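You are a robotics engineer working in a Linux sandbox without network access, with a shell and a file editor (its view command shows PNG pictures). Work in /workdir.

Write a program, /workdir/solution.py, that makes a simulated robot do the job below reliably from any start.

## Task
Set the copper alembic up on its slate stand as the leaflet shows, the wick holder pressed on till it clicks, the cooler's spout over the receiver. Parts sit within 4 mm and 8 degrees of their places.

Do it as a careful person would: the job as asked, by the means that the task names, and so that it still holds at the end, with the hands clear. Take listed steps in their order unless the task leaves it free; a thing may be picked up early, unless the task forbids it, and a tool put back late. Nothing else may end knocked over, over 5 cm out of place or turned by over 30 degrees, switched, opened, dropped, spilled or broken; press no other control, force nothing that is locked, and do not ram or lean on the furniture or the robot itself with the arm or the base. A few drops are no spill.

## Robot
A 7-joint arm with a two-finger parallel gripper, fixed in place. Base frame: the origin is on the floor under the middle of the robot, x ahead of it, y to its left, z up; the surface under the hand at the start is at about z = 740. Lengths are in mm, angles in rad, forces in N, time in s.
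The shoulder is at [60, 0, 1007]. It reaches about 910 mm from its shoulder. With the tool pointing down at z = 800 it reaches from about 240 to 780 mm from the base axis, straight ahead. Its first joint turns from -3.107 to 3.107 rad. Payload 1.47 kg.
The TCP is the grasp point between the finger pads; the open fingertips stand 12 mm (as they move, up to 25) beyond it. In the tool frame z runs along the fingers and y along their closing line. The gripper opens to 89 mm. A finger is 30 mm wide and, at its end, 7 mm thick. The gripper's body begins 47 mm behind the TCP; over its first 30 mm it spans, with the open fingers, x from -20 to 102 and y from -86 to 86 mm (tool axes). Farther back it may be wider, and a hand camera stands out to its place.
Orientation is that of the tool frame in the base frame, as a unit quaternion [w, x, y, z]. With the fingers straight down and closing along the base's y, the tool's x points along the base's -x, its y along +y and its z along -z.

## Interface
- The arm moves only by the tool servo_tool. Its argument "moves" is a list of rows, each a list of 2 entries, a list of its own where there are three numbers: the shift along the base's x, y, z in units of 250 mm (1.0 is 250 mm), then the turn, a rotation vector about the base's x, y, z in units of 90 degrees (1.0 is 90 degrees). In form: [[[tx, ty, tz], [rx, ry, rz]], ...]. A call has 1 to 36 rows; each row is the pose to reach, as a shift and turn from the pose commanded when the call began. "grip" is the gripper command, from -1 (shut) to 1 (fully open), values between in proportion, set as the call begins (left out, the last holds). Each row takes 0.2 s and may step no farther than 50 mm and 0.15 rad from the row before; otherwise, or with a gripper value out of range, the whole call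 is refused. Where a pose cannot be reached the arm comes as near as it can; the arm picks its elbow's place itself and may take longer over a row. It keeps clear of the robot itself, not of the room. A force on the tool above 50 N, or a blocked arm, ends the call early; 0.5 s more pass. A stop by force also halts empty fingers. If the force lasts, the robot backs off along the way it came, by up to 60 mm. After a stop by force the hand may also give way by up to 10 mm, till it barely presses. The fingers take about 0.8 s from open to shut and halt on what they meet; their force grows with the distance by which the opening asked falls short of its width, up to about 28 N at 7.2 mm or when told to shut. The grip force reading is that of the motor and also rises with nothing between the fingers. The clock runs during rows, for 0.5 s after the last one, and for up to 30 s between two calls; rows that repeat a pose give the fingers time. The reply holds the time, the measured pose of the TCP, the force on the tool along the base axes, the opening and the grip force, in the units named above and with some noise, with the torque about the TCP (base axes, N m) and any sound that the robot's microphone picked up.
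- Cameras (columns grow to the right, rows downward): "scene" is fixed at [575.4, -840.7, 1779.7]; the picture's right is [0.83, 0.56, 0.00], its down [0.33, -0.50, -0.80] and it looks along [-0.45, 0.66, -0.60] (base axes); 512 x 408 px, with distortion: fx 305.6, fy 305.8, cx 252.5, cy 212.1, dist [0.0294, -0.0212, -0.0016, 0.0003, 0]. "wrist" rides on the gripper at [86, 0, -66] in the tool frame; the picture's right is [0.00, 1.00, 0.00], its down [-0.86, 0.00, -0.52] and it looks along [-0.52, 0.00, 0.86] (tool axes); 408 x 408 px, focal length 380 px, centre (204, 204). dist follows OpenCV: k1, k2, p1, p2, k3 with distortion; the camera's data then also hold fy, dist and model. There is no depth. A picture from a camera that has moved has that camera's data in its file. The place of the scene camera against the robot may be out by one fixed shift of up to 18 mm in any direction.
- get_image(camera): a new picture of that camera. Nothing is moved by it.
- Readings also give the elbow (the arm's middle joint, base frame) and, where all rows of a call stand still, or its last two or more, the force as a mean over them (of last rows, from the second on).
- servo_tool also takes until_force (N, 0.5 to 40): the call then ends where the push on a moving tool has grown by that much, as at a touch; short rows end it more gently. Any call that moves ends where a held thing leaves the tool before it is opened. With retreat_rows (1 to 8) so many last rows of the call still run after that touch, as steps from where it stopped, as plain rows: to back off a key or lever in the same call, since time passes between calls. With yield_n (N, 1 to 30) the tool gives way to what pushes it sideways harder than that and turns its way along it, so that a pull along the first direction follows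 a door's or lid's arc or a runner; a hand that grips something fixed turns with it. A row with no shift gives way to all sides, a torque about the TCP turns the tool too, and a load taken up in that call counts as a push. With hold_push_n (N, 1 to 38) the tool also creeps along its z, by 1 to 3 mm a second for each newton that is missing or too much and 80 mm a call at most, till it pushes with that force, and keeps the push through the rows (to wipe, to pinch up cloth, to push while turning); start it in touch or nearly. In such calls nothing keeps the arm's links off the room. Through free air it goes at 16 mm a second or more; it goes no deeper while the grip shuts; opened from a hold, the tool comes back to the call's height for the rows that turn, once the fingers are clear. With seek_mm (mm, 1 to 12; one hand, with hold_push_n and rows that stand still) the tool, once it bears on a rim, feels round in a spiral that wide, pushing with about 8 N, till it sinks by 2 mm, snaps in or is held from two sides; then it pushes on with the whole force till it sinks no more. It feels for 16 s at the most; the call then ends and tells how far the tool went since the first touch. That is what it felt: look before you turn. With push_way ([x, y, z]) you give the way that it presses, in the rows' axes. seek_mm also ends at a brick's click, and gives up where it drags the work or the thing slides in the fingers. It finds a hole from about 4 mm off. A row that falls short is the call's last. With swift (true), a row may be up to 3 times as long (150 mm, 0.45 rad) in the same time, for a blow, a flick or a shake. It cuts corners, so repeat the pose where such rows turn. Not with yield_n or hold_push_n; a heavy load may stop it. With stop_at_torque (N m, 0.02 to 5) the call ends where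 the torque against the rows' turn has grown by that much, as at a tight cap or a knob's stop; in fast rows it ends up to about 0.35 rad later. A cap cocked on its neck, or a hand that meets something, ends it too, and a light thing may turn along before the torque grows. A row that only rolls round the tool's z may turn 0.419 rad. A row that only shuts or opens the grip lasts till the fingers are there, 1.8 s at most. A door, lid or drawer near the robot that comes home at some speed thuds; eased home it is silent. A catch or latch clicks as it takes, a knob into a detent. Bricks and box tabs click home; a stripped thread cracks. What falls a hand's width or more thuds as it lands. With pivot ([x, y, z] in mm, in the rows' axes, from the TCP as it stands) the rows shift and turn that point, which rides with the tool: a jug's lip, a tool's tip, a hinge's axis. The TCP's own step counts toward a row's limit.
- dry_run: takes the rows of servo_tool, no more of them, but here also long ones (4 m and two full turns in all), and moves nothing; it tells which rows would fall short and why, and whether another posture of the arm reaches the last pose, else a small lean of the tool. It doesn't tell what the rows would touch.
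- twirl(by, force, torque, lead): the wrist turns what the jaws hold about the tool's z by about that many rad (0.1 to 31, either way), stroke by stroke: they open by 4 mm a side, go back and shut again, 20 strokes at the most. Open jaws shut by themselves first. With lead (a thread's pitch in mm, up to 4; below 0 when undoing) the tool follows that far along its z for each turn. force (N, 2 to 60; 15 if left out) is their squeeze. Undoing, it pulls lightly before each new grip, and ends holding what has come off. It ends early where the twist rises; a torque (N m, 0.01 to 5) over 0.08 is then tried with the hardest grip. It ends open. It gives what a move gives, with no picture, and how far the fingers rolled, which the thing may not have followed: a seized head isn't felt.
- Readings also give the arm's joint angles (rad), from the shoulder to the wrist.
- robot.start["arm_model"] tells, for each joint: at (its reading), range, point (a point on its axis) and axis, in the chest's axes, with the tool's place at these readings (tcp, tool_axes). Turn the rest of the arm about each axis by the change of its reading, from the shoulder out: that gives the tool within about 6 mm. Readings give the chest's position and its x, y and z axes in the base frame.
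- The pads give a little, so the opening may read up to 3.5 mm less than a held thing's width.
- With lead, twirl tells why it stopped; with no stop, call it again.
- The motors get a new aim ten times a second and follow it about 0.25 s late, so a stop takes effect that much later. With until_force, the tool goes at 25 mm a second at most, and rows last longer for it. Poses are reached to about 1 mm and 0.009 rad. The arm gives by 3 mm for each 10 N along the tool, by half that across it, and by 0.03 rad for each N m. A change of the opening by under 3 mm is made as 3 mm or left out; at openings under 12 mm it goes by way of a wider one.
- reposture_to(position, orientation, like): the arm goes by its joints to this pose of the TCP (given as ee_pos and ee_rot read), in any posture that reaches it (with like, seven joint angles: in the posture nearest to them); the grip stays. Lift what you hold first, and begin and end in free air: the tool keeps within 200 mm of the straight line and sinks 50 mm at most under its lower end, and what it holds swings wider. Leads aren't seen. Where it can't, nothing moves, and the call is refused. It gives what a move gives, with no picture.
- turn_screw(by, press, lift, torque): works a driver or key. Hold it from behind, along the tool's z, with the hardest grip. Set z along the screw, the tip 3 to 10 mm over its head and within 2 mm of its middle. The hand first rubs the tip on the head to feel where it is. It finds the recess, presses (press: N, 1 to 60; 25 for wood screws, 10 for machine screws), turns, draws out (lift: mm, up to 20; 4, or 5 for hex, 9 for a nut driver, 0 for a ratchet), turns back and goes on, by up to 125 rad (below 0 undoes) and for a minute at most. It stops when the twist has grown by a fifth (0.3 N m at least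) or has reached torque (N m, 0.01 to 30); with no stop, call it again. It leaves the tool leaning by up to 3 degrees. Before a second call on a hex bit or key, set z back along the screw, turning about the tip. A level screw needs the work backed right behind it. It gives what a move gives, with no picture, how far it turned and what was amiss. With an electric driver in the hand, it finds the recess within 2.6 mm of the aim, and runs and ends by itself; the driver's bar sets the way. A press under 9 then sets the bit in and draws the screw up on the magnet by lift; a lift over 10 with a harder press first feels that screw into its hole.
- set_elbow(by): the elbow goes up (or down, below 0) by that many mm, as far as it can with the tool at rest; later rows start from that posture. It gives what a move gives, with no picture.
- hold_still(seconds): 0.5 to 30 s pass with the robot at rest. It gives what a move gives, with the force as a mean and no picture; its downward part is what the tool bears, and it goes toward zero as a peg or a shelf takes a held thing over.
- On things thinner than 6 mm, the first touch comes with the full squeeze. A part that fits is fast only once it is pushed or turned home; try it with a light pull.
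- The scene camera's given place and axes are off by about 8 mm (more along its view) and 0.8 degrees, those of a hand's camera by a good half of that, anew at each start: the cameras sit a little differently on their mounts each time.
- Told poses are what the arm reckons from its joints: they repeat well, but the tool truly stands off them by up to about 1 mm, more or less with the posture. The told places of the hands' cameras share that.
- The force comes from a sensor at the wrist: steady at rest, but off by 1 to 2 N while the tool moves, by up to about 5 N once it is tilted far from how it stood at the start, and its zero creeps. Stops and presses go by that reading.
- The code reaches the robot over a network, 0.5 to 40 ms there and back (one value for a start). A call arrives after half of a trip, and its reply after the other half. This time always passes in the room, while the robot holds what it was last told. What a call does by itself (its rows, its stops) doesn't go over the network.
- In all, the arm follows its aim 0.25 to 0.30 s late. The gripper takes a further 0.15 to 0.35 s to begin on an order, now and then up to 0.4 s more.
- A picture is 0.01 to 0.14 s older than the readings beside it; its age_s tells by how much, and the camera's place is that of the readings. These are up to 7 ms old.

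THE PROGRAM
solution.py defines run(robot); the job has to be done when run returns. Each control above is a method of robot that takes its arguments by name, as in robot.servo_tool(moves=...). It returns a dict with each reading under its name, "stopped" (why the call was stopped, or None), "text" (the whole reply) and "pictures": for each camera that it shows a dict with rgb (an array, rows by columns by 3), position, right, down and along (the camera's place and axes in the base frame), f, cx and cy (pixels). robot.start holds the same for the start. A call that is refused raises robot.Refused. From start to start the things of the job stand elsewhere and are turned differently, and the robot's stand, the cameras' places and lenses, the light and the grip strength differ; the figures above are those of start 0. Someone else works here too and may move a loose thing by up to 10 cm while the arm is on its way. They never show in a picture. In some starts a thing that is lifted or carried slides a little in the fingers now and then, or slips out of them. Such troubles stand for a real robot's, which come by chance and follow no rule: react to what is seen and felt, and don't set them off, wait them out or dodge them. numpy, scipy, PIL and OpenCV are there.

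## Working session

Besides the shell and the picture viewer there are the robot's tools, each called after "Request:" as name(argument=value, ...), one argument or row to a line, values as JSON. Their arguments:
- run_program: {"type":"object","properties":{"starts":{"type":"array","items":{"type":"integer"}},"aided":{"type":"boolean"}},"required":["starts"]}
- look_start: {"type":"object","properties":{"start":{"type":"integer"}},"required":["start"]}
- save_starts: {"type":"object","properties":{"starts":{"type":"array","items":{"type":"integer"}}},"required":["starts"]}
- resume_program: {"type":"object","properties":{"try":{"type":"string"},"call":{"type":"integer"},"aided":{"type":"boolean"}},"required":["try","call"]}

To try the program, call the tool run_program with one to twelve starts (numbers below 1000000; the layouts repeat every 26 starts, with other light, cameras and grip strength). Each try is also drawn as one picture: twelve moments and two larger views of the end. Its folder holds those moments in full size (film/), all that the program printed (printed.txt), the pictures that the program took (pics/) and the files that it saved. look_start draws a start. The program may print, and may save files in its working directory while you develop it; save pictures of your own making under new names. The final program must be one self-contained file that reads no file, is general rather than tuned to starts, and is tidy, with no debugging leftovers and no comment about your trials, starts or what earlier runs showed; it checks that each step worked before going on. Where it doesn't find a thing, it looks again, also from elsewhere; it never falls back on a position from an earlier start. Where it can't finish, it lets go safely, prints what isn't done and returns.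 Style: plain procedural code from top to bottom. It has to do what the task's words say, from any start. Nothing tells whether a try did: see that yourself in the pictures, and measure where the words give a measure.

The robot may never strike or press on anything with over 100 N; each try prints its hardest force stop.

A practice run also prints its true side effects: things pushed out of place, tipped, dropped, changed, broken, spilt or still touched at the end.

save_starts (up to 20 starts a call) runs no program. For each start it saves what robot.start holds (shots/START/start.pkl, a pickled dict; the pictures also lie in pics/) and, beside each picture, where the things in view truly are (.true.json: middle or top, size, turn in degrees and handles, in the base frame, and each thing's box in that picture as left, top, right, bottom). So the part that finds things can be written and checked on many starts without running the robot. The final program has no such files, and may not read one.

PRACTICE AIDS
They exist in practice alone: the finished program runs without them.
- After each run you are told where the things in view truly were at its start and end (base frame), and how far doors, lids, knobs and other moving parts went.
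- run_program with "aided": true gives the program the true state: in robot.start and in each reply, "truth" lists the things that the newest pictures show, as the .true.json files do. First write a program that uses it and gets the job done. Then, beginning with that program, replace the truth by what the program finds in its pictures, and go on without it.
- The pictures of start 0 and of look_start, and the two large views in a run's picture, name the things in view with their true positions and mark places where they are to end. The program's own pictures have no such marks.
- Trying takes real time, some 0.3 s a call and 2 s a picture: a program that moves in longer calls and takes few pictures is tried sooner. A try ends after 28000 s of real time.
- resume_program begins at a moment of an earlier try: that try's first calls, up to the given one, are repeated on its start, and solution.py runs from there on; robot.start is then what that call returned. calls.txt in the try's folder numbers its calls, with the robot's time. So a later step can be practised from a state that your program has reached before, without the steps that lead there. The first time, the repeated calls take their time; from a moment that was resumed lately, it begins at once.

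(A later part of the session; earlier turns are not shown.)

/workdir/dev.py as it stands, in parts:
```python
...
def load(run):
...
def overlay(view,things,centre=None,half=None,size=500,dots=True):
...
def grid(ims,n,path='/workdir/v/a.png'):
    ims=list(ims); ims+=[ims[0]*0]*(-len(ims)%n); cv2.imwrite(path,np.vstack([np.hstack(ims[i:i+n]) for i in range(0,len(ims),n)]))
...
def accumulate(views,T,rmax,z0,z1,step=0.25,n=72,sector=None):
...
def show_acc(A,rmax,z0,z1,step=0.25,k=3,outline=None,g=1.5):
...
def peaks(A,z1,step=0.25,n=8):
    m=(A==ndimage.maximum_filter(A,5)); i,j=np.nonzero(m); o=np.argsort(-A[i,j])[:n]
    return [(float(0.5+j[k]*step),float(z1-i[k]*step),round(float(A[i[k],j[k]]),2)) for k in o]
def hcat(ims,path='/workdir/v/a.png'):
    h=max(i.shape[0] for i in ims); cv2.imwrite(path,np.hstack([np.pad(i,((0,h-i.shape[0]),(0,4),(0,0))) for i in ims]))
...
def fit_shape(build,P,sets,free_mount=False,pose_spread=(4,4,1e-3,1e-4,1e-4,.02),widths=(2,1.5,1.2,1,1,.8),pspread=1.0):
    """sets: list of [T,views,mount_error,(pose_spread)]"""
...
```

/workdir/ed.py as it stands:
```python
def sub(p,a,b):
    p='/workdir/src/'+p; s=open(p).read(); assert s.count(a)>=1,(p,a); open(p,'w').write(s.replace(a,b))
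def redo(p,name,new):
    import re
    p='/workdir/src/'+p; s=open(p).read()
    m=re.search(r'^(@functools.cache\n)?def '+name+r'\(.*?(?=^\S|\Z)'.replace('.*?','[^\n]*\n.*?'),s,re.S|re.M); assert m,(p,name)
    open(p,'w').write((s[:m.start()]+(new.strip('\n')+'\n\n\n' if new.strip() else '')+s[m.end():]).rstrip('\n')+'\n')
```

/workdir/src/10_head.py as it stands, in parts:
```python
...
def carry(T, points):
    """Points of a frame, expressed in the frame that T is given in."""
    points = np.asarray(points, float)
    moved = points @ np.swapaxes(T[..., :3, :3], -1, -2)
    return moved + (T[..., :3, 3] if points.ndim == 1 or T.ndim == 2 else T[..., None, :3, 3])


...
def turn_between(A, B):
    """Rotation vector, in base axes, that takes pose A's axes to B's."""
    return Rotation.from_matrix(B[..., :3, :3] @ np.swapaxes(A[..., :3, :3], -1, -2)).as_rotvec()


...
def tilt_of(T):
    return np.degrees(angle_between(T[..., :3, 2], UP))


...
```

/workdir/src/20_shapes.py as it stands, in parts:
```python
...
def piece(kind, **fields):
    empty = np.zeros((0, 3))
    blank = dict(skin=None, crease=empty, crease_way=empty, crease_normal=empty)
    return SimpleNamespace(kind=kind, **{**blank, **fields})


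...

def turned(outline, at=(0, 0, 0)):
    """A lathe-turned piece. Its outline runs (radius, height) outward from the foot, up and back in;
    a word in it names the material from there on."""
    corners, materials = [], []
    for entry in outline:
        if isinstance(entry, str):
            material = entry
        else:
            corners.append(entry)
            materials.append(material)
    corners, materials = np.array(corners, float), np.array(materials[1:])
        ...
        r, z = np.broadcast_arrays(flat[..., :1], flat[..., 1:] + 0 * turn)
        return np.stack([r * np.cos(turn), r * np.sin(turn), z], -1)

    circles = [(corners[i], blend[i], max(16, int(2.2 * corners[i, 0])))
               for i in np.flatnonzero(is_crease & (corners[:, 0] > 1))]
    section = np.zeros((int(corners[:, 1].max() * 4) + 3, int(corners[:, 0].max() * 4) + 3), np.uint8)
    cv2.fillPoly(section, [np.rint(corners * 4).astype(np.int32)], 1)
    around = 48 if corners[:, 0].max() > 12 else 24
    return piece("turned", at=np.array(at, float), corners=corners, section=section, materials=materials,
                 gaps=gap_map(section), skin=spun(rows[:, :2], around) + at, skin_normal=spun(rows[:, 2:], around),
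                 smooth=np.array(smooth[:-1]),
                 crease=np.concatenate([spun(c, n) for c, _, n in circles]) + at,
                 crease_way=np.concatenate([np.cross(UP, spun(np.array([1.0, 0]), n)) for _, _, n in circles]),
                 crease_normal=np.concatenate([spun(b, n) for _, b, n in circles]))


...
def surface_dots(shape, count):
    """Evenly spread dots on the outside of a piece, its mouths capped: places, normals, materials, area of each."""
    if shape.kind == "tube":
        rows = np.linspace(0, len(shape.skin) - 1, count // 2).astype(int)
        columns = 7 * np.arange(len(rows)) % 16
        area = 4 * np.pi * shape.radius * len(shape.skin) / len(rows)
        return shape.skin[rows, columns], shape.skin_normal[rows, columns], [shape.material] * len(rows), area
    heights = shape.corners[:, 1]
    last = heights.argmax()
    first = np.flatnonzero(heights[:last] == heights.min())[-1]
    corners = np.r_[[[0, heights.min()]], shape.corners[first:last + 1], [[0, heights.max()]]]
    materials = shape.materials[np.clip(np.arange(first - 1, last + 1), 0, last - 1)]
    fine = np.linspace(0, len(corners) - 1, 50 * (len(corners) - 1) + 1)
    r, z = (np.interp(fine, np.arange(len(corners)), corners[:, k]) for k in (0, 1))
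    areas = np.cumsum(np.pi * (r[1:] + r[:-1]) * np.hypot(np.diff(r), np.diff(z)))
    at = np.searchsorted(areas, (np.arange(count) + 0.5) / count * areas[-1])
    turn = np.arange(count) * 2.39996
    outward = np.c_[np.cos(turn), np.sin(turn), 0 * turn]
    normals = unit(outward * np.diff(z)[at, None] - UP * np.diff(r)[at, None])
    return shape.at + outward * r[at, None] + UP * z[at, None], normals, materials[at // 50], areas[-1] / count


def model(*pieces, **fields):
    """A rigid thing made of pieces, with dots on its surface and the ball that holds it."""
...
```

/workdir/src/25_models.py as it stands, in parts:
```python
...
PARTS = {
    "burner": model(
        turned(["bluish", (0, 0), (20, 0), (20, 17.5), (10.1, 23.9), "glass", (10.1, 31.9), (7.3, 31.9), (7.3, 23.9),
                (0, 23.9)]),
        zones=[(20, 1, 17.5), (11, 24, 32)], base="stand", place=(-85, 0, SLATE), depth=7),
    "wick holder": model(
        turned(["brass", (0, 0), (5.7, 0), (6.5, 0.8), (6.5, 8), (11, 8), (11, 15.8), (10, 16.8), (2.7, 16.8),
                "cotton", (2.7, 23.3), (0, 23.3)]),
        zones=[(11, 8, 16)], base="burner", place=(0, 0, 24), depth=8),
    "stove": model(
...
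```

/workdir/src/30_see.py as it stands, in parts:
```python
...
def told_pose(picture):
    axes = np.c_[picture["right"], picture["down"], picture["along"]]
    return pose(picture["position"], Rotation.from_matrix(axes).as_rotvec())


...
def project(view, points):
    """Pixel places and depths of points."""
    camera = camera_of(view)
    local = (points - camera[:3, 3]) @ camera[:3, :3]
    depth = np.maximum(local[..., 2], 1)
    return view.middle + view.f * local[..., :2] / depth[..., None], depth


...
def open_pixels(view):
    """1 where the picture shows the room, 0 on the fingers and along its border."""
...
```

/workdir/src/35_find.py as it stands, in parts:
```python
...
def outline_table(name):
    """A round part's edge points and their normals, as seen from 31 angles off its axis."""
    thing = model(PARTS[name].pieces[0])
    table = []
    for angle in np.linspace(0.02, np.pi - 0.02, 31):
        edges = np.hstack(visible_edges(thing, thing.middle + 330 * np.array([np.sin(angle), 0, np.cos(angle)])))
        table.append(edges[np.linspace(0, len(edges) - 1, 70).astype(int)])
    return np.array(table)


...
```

View /workdir/v/a.png

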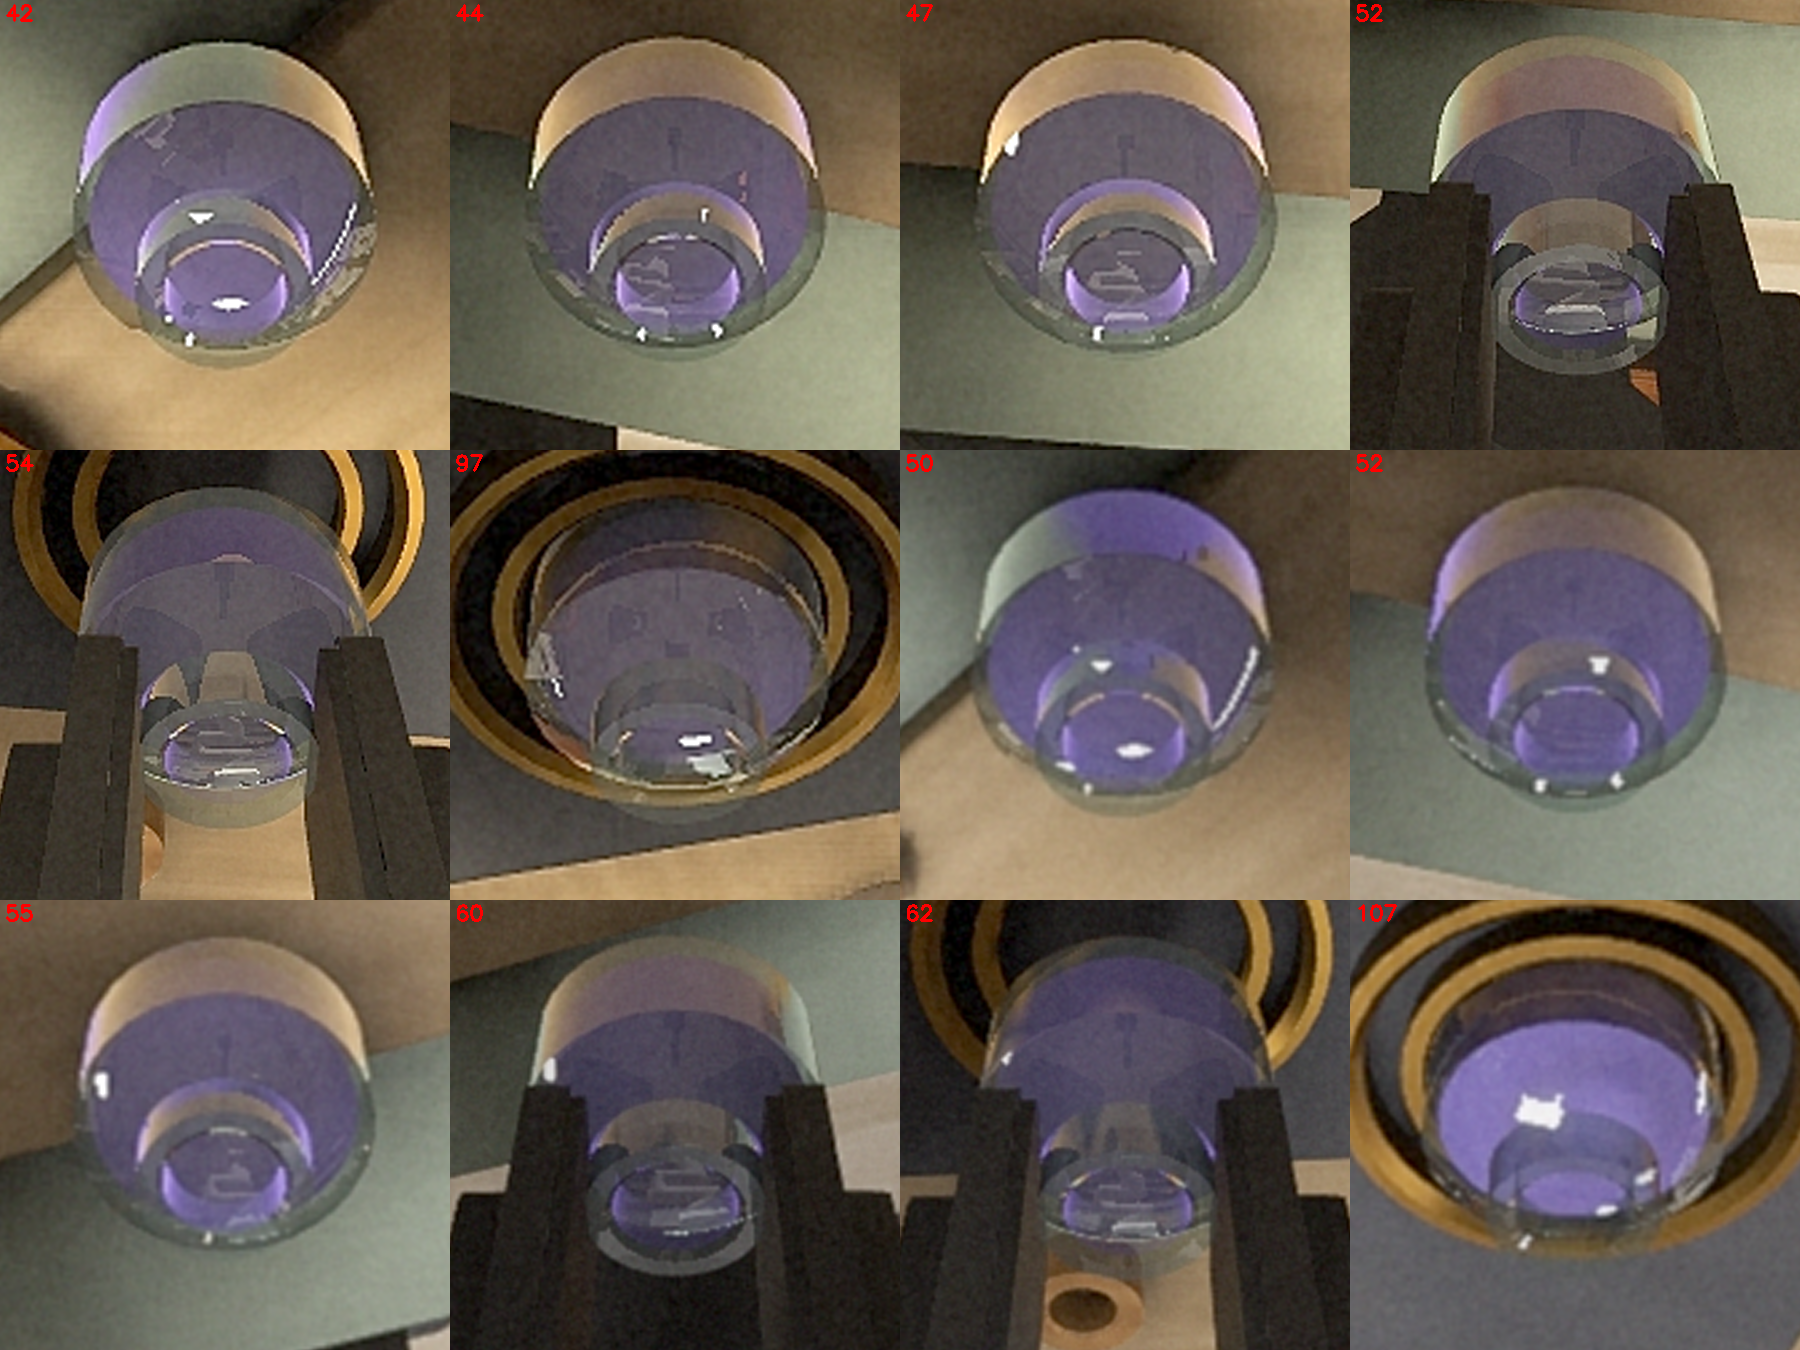

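```bash
cd /workdir && export OMP_NUM_THREADS=1 && cat > acc.py <<'P'
exec(open('dev.py').read())
def part_views(run,name,held=True):
    V,T=load(run); out=[]
    for v in V:
        s=next((r['state'] for n,k,r in job.log[v.call+1:] if 'state' in r),v.state)
        if s['held']==name: X=v.tool@s['in_hand']; kind='held'
        elif s['poses'] and name in s['poses']: X=s['poses'][name]; kind='seat' if name in s['seated'] else 'free'
        else: continue
        job.mount_error=s['mount_error']; u,z=project(v,carry(X,PARTS[name].middle))
        if z<260 and np.abs(u-204).max()<170: out.append((v,X,s['mount_error'],kind,s))
    return out
P
python3 - <<'P'
exec(open('acc.py').read())
ims=[]
for name,rmax,z1 in (('burner',25,38),('wick holder',16,30)):
  A={'free':0,'held':0}
  for run in ('012_start0','012_start25','012_start9'):
    pv=part_views(run,name)
    print(run,[(v.call,k) for v,X,me,k,s in pv], pv[0][4]['poses']['stand'][2,3])
    first=True
    free=[X for v,X,me,k,s in pv if k=='free' ]
    for v,X,me,k,s in pv:
        job.mount_error=me
        if k=='free' and np.linalg.norm(X[:3,3]-free[0][:3,3])<5:
            X=X.copy(); X[2,3]=s['poses']['stand'][2,3]
            A[k]=A[k]+accumulate([v],X,rmax,-4,z1)
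        if k=='held' and first:
            first=False; A[k]=A[k]+accumulate([v],X,rmax,-4,z1)
  for k in A:
    print(name,k,peaks(A[k],z1,n=12)); ims.append(show_acc(A[k],rmax,-4,z1,k=5,outline=[PARTS[name].pieces[0].corners]))
hcat(ims)
P
```

```text
012_start0 [(42, 'free'), (44, 'free'), (47, 'free'), (52, 'held'), (54, 'held'), (62, 'held'), (70, 'held'), (78, 'held'), (86, 'held'), (95, 'free'), (97, 'seat'), (119, 'seat'), (127, 'seat'), (135, 'seat'), (143, 'seat'), (151, 'seat')] 751.6873845671455
012_start25 [(50, 'free'), (52, 'free'), (55, 'free'), (60, 'held'), (62, 'held'), (70, 'held'), (78, 'held'), (86, 'held'), (94, 'held'), (105, 'free'), (107, 'seat'), (124, 'seat')] 752.3031546371985
012_start9 [(42, 'free'), (44, 'free'), (47, 'free'), (52, 'held'), (54, 'held'), (64, 'free'), (66, 'seat'), (82, 'seat')] 750.8243048006509
burner free [(18.25, 14.75, 5.92), (19.75, 18.5, 5.42), (8.0, 30.5, 5.34), (7.5, 31.5, 5.13), (11.25, 24.5, 4.89), (8.75, 28.5, 4.71), (10.25, 26.5, 4.68), (20.5, 2.75, 4.53), (10.75, 32.25, 4.33), (22.5, 8.0, 3.95), (20.5, 10.5, 3.84), (6.0, 27.25, 3.77)]
burner held [(11.0, 31.25, 1.9), (20.0, 17.0, 1.83), (14.75, 28.0, 1.75), (12.0, 24.25, 1.72), (20.75, 18.5, 1.68), (7.75, 30.0, 1.67), (12.75, 25.5, 1.6), (22.5, 21.5, 1.59), (20.0, 0.25, 1.59), (9.75, 32.5, 1.54), (18.0, 14.25, 1.49), (12.75, 29.75, 1.41)]
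012_start0 [(101, 'free'), (105, 'free'), (110, 'free'), (115, 'held'), (119, 'held'), (127, 'held'), (135, 'held'), (143, 'held'), (151, 'held')] 751.6873845671455
012_start25 [(50, 'free'), (52, 'free'), (55, 'free'), (60, 'free'), (111, 'free'), (113, 'free'), (116, 'free'), (121, 'held'), (124, 'held')] 752.3031546371985
012_start9 [(68, 'free'), (70, 'free'), (73, 'free'), (78, 'held'), (82, 'held')] 750.8243048006509
wick holder free [(11.0, 14.75, 9.11), (10.0, 16.25, 8.65), (3.0, 23.0, 8.62), (2.75, 15.75, 7.3), (12.0, 10.25, 6.07), (4.75, 19.75, 4.78), (6.5, 21.25, 4.59), (8.0, 0.75, 4.39), (0.5, 12.0, 4.27), (1.0, -1.25, 4.15), (0.5, 26.75, 3.86), (0.5, -3.25, 3.62)]
wick holder held [(10.0, 17.0, 1.92), (6.75, 1.5, 1.75), (2.75, 16.75, 1.55), (2.75, 23.75, 1.46), (11.0, 16.0, 1.31), (15.25, 12.25, 1.3), (10.0, 5.75, 1.28), (0.5, 14.5, 1.1), (11.25, 8.0, 1.1), (6.5, 20.5, 1.03), (0.5, 25.75, 1.01), (0.5, 7.5, 0.95)]
```

View /workdir/v/a.png

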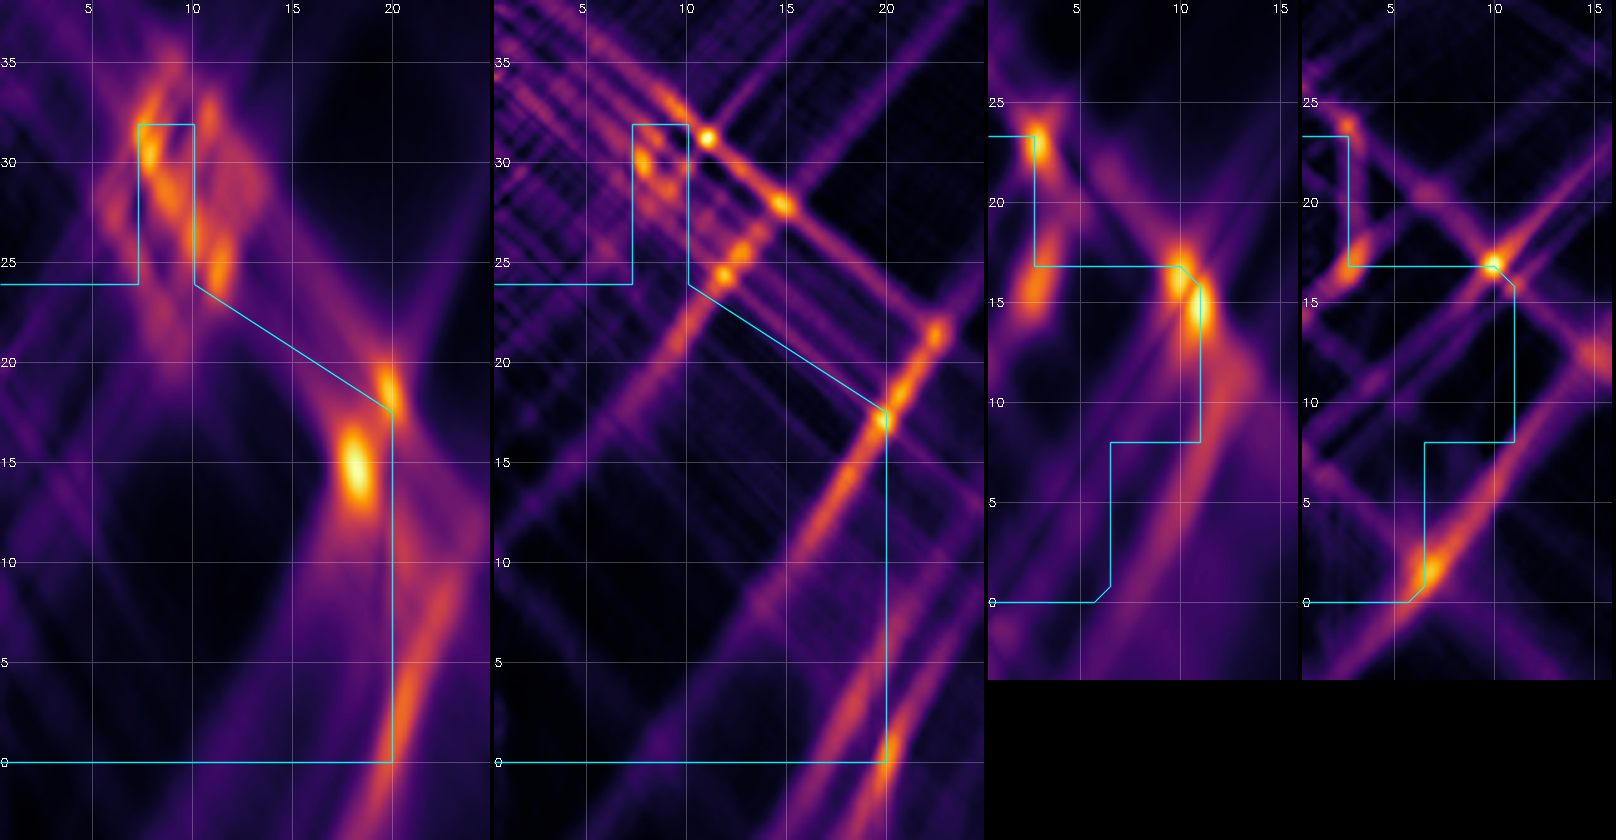

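```bash
cd /workdir && export OMP_NUM_THREADS=1 && python3 - <<'P'
from ed import *
sub('20_shapes.py','blank = dict(skin=None, crease=empty,','blank = dict(clear=False, skin=None, crease=empty,')
sub('20_shapes.py','def turned(outline, at=(0, 0, 0)):','def turned(outline, at=(0, 0, 0), clear=False):')
sub('20_shapes.py','a word in it names the material from there on."""','a word in it names the material from there on. A clear piece hides nothing."""')
sub('20_shapes.py','corners=corners, section=section, materials=materials,','corners=corners, section=section, materials=materials, clear=clear,')
sub('20_shapes.py','''        if shape.kind == "tube":
            continue
        if shape.kind == "slab":
            centre''','''        if shape.kind == "tube" or shape.clear:
            continue
        if shape.kind == "slab":
            centre''')
sub('25_models.py','''        turned(["bluish", (0, 0), (20, 0), (20, 17.5), (10.1, 23.9), "glass", (10.1, 31.9), (7.3, 31.9), (7.3, 23.9),
                (0, 23.9)]),
        zones=[(20, 1, 17.5),''','''        turned(["bluish", (0, 0), (20, 0), (20, 18), (11, 24), "glass", (11, 32), (7.5, 32), (7.2, 24)], clear=True),
        turned(["bluish", (0, 2), (18, 2), (18, 14.5), (0, 14.5)]),
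        zones=[(20, 1, 18),''')
sub('25_models.py','''        turned(["brass", (0, 0), (5.7, 0), (6.5, 0.8), (6.5, 8), (11, 8), (11, 15.8), (10, 16.8), (2.7, 16.8),
                "cotton", (2.7, 23.3), (0, 23.3)]),
        zones=[(11, 8, 16)], base="burner", place=(0, 0, 24), depth=8),''','''        turned(["brass", (0, 0), (5.7, 0), (6.6, 1), (6.6, 6), (11, 6), (11, 15), (10, 16), (3, 16), "cotton", (3, 23),
                (0, 23)]),
        zones=[(11, 6, 15)], base="burner", place=(0, 0, 26), depth=6),''')
sub('35_find.py','thing = model(PARTS[name].pieces[0])','thing = model(*(shape for shape in PARTS[name].pieces if shape.kind == "turned"))')
P
cat > fs1.py <<'P'
exec(open('acc.py').read())
def sets_for(runs,name,use=('free','held','seat')):
    sets=[]
    for run in runs:
        pv=part_views(run,name); groups={}
        for v,X,me,k,s in pv:
            if k=='held':
                if 'held' in use and sum(g[0]=='held' for g in groups)<2: groups[('held',v.call)]=[X,[v],me,(.3,.3,.3,.003,.003,.003)]
                continue
            key=('free',)+tuple((X[:3,3]/30).round())
            if key not in groups:
                X=X.copy(); low=abs(X[2,3]-s['poses']['stand'][2,3])<2.5 and tilt_of(X)<3
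                if low: X[2,3]=s['poses']['stand'][2,3]
                groups[key]=[X,[],me,(2,2,.3 if low else 1.5,1e-3 if low else .02,1e-3 if low else .02,.02)]
            groups[key][1].append(v)
        sets+=groups.values()
    return sets
P
python3 - <<'P'
exec(open('fs1.py').read())
runs=('012_start0','012_start25','012_start9')
def burner(R,h,r,hn,H,ri,rl,hl,rb,hb): return mk(turned(["bluish",(0,0),(R,0),(R,h),(r,hn),"glass",(r,H),(ri,H),(rb,hb)],clear=True),turned(["bluish",(0,2),(rl,2),(rl,hl),(0,hl)]))
S=sets_for(runs,'burner'); P=fit_shape(burner,dict(R=20,h=18,r=11,hn=24,H=32,ri=7.5,rl=18,hl=14.5,rb=7.2,hb=24),S)
ims=[]
for s in S[:8]:
    job.mount_error=s[2]; ims.append(overlay(s[1][0],[(burner(**P),s[0])],carry(s[0],[0,0,16]),30,400))
print([round(s[0][2,3],1) for s in S])
def holder(rp,h0,R,h1,r,h2,rw,H): return mk(turned(["brass",(0,0),(rp-1,0),(rp,1),(rp,h0),(R,h0),(R,h1),(r,h2),(rw,h2),"cotton",(rw,H),(0,H)]))
S=sets_for(runs,'wick holder'); P=fit_shape(holder,dict(rp=6.6,h0=6,R=11,h1=15,r=10,h2=16,rw=3,H=23),S)
for s in S[:4]:
    job.mount_error=s[2]; ims.append(overlay(s[1][0],[(holder(**P),s[0])],carry(s[0],[0,0,12]),22,400))
grid(ims,4)
P
```

```text
support 0.28 {'R': 19.9, 'h': 17.82, 'r': 11.02, 'hn': 24.15, 'H': 31.89, 'ri': 7.73, 'rl': 17.9, 'hl': 14.63, 'rb': 7.33, 'hb': 24.09}
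[np.float64(751.4), np.float64(797.7), np.float64(799.4), np.float64(770.1), np.float64(752.3), np.float64(798.4), np.float64(799.4), np.float64(771.7), np.float64(751.5), np.float64(796.9), np.float64(798.0), np.float64(768.5)]
support 0.313 {'rp': 6.84, 'h0': 6.29, 'R': 10.96, 'h1': 14.88, 'r': 10.03, 'h2': 16.11, 'rw': 2.88, 'H': 22.88}
```

View /workdir/v/a.png

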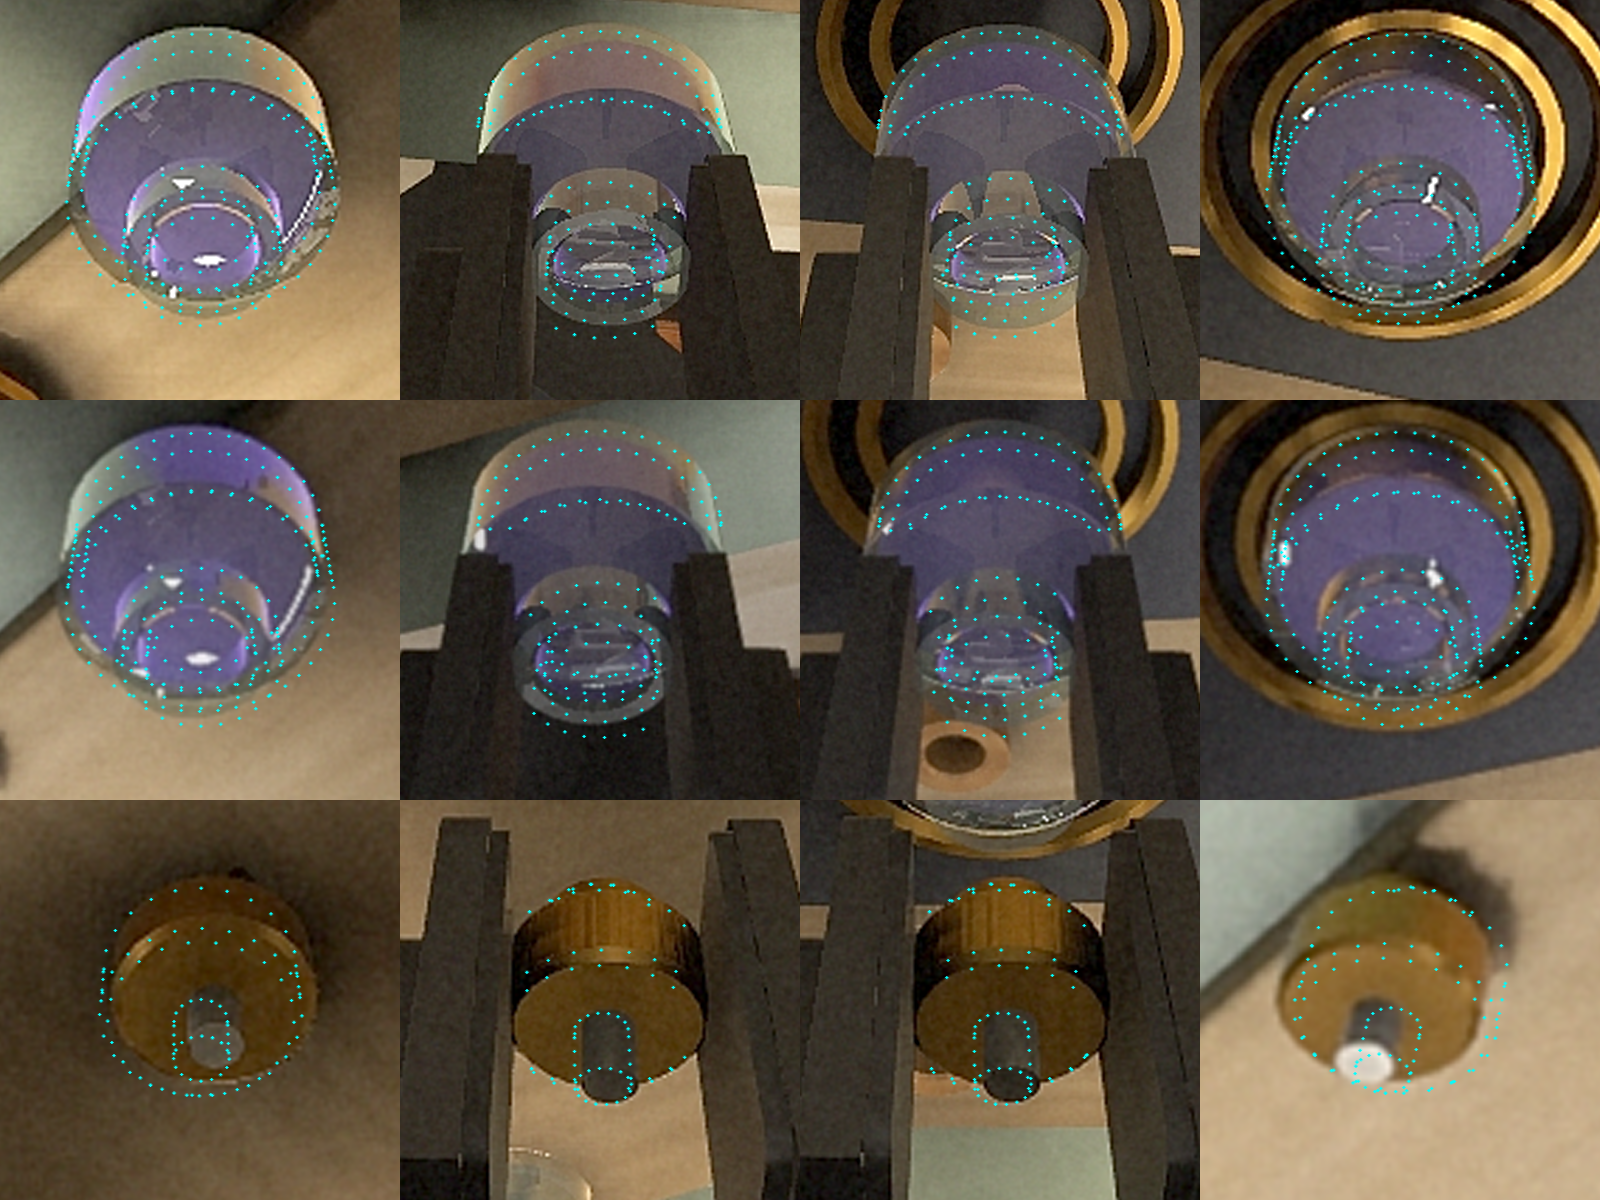

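```bash
cd /workdir && export OMP_NUM_THREADS=1 && python3 - <<'P'
exec(open('fs1.py').read())
for run in ('012_start0','012_start25'):
    V,T=load(run); L=job.log
    print(run, V[-1].state['mount_error'][:3,3], turn_between(np.eye(4),V[-1].state['mount_error'])*1000)
    p=L[V[3].call][2]['pictures']['wrist']; print({k:v for k,v in p.items() if k!='rgb'}, L[V[3].call][2]['text'][:300])
    S=V[-1].state['poses']['stand']
    for v in V[::2]:
        p=L[v.call][2]['pictures']['wrist']; t=told_pose(p)@np.linalg.inv(job.mount)
        job.mount_error=V[-1].state['mount_error']; v.open=open_pixels(v)
        X,sup=fit(STAND,S,[v],[2,2,2,0,0,0.005],rounds=(5,-2,-1.5,-1))
        r=[r for n,k,r in L[:v.call] if 'ee_pos' in r][-1]; w,x,y,z=r['ee_rot']
        print(v.call,t[:3,3]-v.tool[:3,3],(Rotation.from_matrix(t[:3,:3])*Rotation.from_quat([x,y,z,w]).inv()).as_rotvec()*1000,'stand off',X[:3,3]-S[:3,3],round(sup,2),'dist',round(project(v,S[:3,3])[1]),'q',np.array(r['joint angles']))
P
```

```text
012_start0 [-3.86 -3.04  4.23] [-0.72 -3.91 -3.14]
{'position': array([ 754.6,  309.3, 1111.2]), 'right': array([ 0.31, -0.87,  0.37]), 'down': array([-0.91, -0.17,  0.37]), 'along': array([-0.26, -0.46, -0.85]), 'f': 380.3, 'cx': 204.0, 'cy': 204.0, 'age_s': 0.026} taken
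2 [ 0.22 -0.   -0.09] [0.77 2.27 3.01] stand off [-0.05  0.29 -0.17] 0.44 dist 562 q [ 1.11 -0.25 -0.02  1.74  0.33  1.48 -1.87]
6 [-1.2  -0.89  0.17] [ 0.98 -1.35  0.36] stand off [-0.01  0.15  0.08] 0.48 dist 528 q [ 0.03  0.39 -0.04  1.3   0.03  1.45  1.56]
10 [ 0.04 -2.23 -0.1 ] [ 2.97 -3.16  0.59] stand off [ 0.13 -0.05 -0.26] 0.43 dist 439 q [ 0.55  0.72  0.04  0.77 -0.02  1.66  0.05]
14 [-1.29 -0.88  0.11] [-0.18 -3.7   0.09] stand off [ 0.06  0.09 -0.15] 0.43 dist 446 q [ 0.39 -0.07 -0.04  1.9   0.01  1.31  1.92]
18 [ 0.57 -0.14 -0.17] [-0.98  2.34 -0.41] stand off [-0.14  0.02 -0.05] 0.44 dist 467 q [ 1.19  0.18  0.07  1.59 -0.03  1.38 -1.36]
22 [-0.44 -2.39  0.01] [ 3.4  -1.78  0.89] stand off [0. 0. 0.] 0.0 dist 297 q [ 1.18  0.72 -0.02  0.78  0.02  1.65  1.17]
26 [-0.91 -0.14  0.33] [-0.88 -3.42  1.05] stand off [0. 0. 0.] 0.0 dist 357 q [ 1.31  0.03  0.14  1.78 -0.01  1.31 -2.73]
30 [-0.47 -0.42  0.26] [-1.77 -0.45  1.91] stand off [-0.1   0.03  0.24] 0.43 dist 265 q [ 0.92  0.22 -0.02  1.88  0.07  1.21 -2.8 ]
34 [-0.96 -1.79  0.08] [ 1.4  -2.41  1.78] stand off [-0.24 -0.15 -0.1 ] 0.45 dist 238 q [ 1.07  0.11 -0.11  2.05 -0.2   0.97  1.6 ]
38 [ 0.83 -1.68 -0.37] [ 2.58 -1.55  0.42] stand off [ 0.03 -0.33  0.19] 0.44 dist 253 q [ 0.58 -0.01  0.08  2.23  0.1   0.76 -0.46]
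42 [-0.01  0.06 -0.35] [-0.23 -0.07  0.42] stand off [0. 0. 0.] 0.0 dist 256 q [ 0.92 -0.25  0.01  2.67 -0.01  0.72 -2.2 ]
47 [ 0.49 -2.17 -0.35] [3.18 0.06 0.91] stand off [0. 0. 0.] 0.0 dist 113 q [ 0.86 -0.25  0.04  2.65  0.02  0.74  0.01]
54 [ 0.59 -2.03 -0.09] [ 3.34 -1.34  1.27] stand off [-0.43 -0.16  0.12] 0.36 dist 184 q [ 0.94  0.24  0.02  2.1  -0.01  0.81  0.09]
70 [ 0.38 -2.13 -0.04] [ 1.7  -0.39  2.22] stand off [-0.23 -0.09 -0.04] 0.36 dist 186 q [ 0.92  0.21  0.04  2.14 -0.02  0.75  0.1 ]
86 [ 0.75 -2.17 -0.08] [ 3.71 -0.98  2.12] stand off [-0.24 -0.    0.36] 0.35 dist 186 q [ 0.91  0.22  0.06  2.13 -0.02  0.75  0.11]
97 [-1.36 -1.36  0.05] [-0.9  -2.97 -0.4 ] stand off [-0.18 -0.17  0.09] 0.43 dist 146 q [ 0.87  0.12 -0.03  2.2   0.31  0.77  1.67]
105 [ 1.04 -1.52 -0.25] [1.87 1.13 2.14] stand off [0. 0. 0.] 0.0 dist 80 q [ 0.35  0.3   0.01  2.05 -0.02  0.79 -1.2 ]
115 [-0.11 -2.45 -0.11] [ 1.55 -1.53  1.51] stand off [0. 0. 0.] 0.0 dist 212 q [ 0.34  0.33  0.01  2.04 -0.    0.77  0.11]
127 [ 0.47 -1.98 -0.15] [ 3.08 -1.32  1.89] stand off [-0.18  0.07  0.37] 0.39 dist 188 q [ 0.93  0.24  0.03  2.07 -0.01  0.83  0.2 ]
143 [ 0.3  -2.4  -0.25] [ 2.92 -0.05  0.46] stand off [0.26 0.23 0.21] 0.4 dist 189 q [ 0.91  0.24  0.05  2.07 -0.01  0.82  0.2 ]
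012_start25 [-0.82 -6.17 -6.39] [-3.12  4.34  2.41]
{'position': array([ 759.3,  304. , 1103.2]), 'right': array([ 0.71, -0.6 ,  0.38]), 'down': array([-0.71, -0.6 ,  0.38]), 'along': array([ 0.  , -0.53, -0.85]), 'f': 380.3, 'cx': 204.0, 'cy': 204.0, 'age_s': 0.043} taken
3 [-0.17 -0.18  0.5 ] [-1.82 -0.3  -0.05] stand off [0. 0. 0.] 0.0 dist 534 q [-0.28  0.14 -0.02  1.18 -0.05  2.    2.82]
7 [0.7  0.04 0.42] [ 0.03  0.81 -1.67] stand off [0. 0. 0.] 0.0 dist 361 q [ 0.07  0.4  -0.04  1.32  0.02  1.41  2.65]
11 [2.03 0.89 0.78] [-1.74 -0.01 -2.45] stand off [-0.21  0.34  0.38] 0.46 dist 532 q [-0.05  0.63  0.02  1.04  0.18  1.15  0.25]
15 [-0.72  1.16  0.11] [0.04 1.93 1.33] stand off [ 0.33 -0.28 -0.23] 0.41 dist 361 q [ 0.6   0.43  0.05  1.26 -0.04  1.45 -1.44]
19 [ 0.67 -0.33  0.18] [-0.69  1.37 -1.13] stand off [-0.13  0.13 -0.07] 0.42 dist 421 q [ 0.87 -0.15  0.01  2.   -0.01  1.27 -2.78]
24 [2.13 1.87 0.27] [-1.3   1.07  0.02] stand off [ 0.07 -0.09 -0.03] 0.42 dist 365 q [ 0.61  0.46 -0.03  1.22  0.03  1.47  1.11]
28 [-0.52  0.44  0.1 ] [-1.21  1.23 -1.52] stand off [-0.1  -0.36 -0.07] 0.41 dist 581 q [ 1.35  0.61  0.05  0.98 -0.05  1.55 -1.23]
32 [ 0.16  0.09 -0.14] [-0.76 -0.72 -0.76] stand off [ 0.22 -0.4   0.46] 0.42 dist 490 q [ 0.45  0.07  0.03  1.41  0.38  1.53 -2.5 ]
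36 [0.   2.17 0.69] [-2.22  1.71  0.59] stand off [0.1  0.04 0.09] 0.42 dist 340 q [ 0.66  0.21  0.07  1.79  0.05  0.98 -0.35]
40 [ 1.91  0.45 -0.44] [-1.49  0.88  0.15] stand off [0.27 0.11 0.64] 0.42 dist 283 q [ 0.49  0.34 -0.01  1.74  0.02  1.06  1.52]
48 [-0.18 -0.03  0.14] [-1.18  2.43 -0.63] stand off [ 0.05  0.07 -0.08] 0.4 dist 238 q [ 0.49  0.28  0.05  1.83 -0.03  1.02 -2.59]
52 [0.39 2.46 0.29] [-0.09 -0.05 -0.34] stand off [0. 0. 0.] 0.0 dist 126 q [ 0.44 -0.03  0.17  2.43 -0.    0.76 -0.43]
60 [0.85 2.65 0.07] [-0.88  2.64  0.41] stand off [0. 0. 0.] 0.0 dist 113 q [ 0.42 -0.04  0.19  2.46  0.01  0.71  0.12]
70 [0.55 2.57 0.39] [-0.88  1.24  0.16] stand off [0.29 0.31 0.51] 0.33 dist 192 q [ 0.74  0.33  0.03  1.98 -0.02  0.79  0.04]
86 [0.71 2.37 0.49] [-0.91  1.44  0.47] stand off [0.15 0.51 0.32] 0.35 dist 193 q [ 0.72  0.33  0.04  1.98 -0.02  0.78  0.04]
105 [0.82 2.13 0.25] [-1.24  2.19 -0.41] stand off [0.1  0.45 0.37] 0.39 dist 207 q [ 0.73  0.35  0.04  1.84 -0.01  0.97  0.24]
111 [-0.69  1.    0.35] [-1.76 -0.78 -1.55] stand off [0. 0. 0.] 0.0 dist 139 q [ 0.46  0.03 -0.01  2.42 -0.03  0.69 -1.62]
116 [1.04 2.48 0.23] [-0.25  2.38  0.63] stand off [0. 0. 0.] 0.0 dist 125 q [ 0.46  0.05 -0.02  2.4   0.    0.69  0.12]
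124 [0.55 2.29 0.46] [-1.94  1.32  0.48] stand off [0.12 0.29 0.16] 0.37 dist 191 q [ 0.74  0.36  0.02  1.9  -0.01  0.88  0.18]
```

```bash
cd /workdir && export OMP_NUM_THREADS=1 && cat >> fs1.py <<'P'
def init(sets,name):
    for s in sets:
        job.mount_error=s[2]; X=s[0]; lean=0.02 if s[3][3]>.002 else 0
        s[0],sup=fit(PARTS[name],X,s[1],[2,2,1.5,lean,lean,0.02*(name in KEYED)],rounds=(14,8,4,-2,-1.5,-1.2)); s[3]=(1,1,1,max(lean/4,1e-4),max(lean/4,1e-4),.01)
        print(name,[v.call for v in s[1]],round(sup,2),s[0][:3,3]-X[:3,3],round(s[0][2,3],1),round(tilt_of(s[0]),1))
    return sets
P
python3 - <<'P'
exec(open('fs1.py').read())
runs=('012_start0','012_start25','012_start9')
def burner(R,h,r,hn,H,ri,rl,hl,rb,hb): return mk(turned(["bluish",(0,0),(R,0),(R,h),(r,hn),"glass",(r,H),(ri,H),(rb,hb)],clear=True),turned(["bluish",(0,2),(rl,2),(rl,hl),(0,hl)]))
S=init(sets_for(runs,'burner'),'burner'); P=fit_shape(burner,dict(R=20,h=18,r=11,hn=24,H=32,ri=7.5,rl=18,hl=14.5,rb=7.2,hb=24),S)
ims=[]
for s in S[:8]:
    job.mount_error=s[2]; ims.append(overlay(s[1][0],[(burner(**P),s[0])],carry(s[0],[0,0,16]),30,400))
def holder(rp,h0,R,h1,r,h2,rw,H): return mk(turned(["brass",(0,0),(rp-1,0),(rp,1),(rp,h0),(R,h0),(R,h1),(r,h2),(rw,h2),"cotton",(rw,H),(0,H)]))
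S=init(sets_for(runs,'wick holder'),'wick holder'); P=fit_shape(holder,dict(rp=6.6,h0=6,R=11,h1=15,r=10,h2=16,rw=3,H=23),S)
for s in S[:4]:
    job.mount_error=s[2]; ims.append(overlay(s[1][0],[(holder(**P),s[0])],carry(s[0],[0,0,12]),22,400))
grid(ims,4)
P
```

```text
burner [42, 44, 47] 0.37 [ 0.82 -0.09 -1.29] 750.4 0.0
burner [52] 0.37 [ 0.96 -0.05 -1.37] 796.3 0.5
burner [54] 0.34 [ 1.25  0.29 -0.52] 798.7 1.7
burner [95, 97, 119, 127, 135, 143, 151] 0.33 [ 0.93 -0.38 -1.28] 768.5 0.5
burner [50, 52, 55] 0.29 [-0.3   0.52 -2.83] 749.5 0.0
burner [60] 0.36 [ 0.93  1.9  -0.71] 797.7 0.6
burner [62] 0.31 [ 0.45  2.11 -0.53] 798.8 2.5
burner [105, 107, 124] 0.33 [-0.85  0.73 -3.43] 768.4 0.3
burner [42, 44, 47] 0.37 [0.23 0.13 0.54] 751.4 0.0
burner [52] 0.32 [-0.48 -0.39 -1.15] 795.9 0.6
burner [54] 0.33 [-0.01  0.03  0.05] 797.9 1.7
burner [64, 66, 82] 0.37 [-0.85 -0.78  0.87] 769.2 0.7
support 0.34 {'R': 20.06, 'h': 17.76, 'r': 11.07, 'hn': 23.65, 'H': 31.7, 'ri': 7.72, 'rl': 18.01, 'hl': 14.33, 'rb': 7.55, 'hb': 23.85}
wick holder [101, 105, 110] 0.38 [-0.06 -0.97 -1.97] 749.7 0.0
wick holder [115] 0.43 [ 0.34 -0.96 -0.26] 796.1 0.1
wick holder [119] 0.45 [ 0.92 -0.68 -0.29] 824.3 0.1
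wick holder [50, 52, 55, 60, 111, 113, 116] 0.37 [ 0.36  0.76 -2.45] 749.9 0.0
wick holder [121] 0.44 [ 0.39  1.3  -0.23] 796.7 0.5
wick holder [124] 0.45 [-0.12  1.27 -0.52] 825.0 0.5
wick holder [68, 70, 73] 0.45 [0.47 0.21 0.36] 751.2 0.0
wick holder [78] 0.45 [-0.14 -0.16  0.46] 794.7 0.2
wick holder [82] 0.47 [-0.45 -0.32  0.26] 825.2 0.1
support 0.401 {'rp': 7.21, 'h0': 6.8, 'R': 10.96, 'h1': 14.88, 'r': 10.02, 'h2': 16.04, 'rw': 2.86, 'H': 22.98}
```

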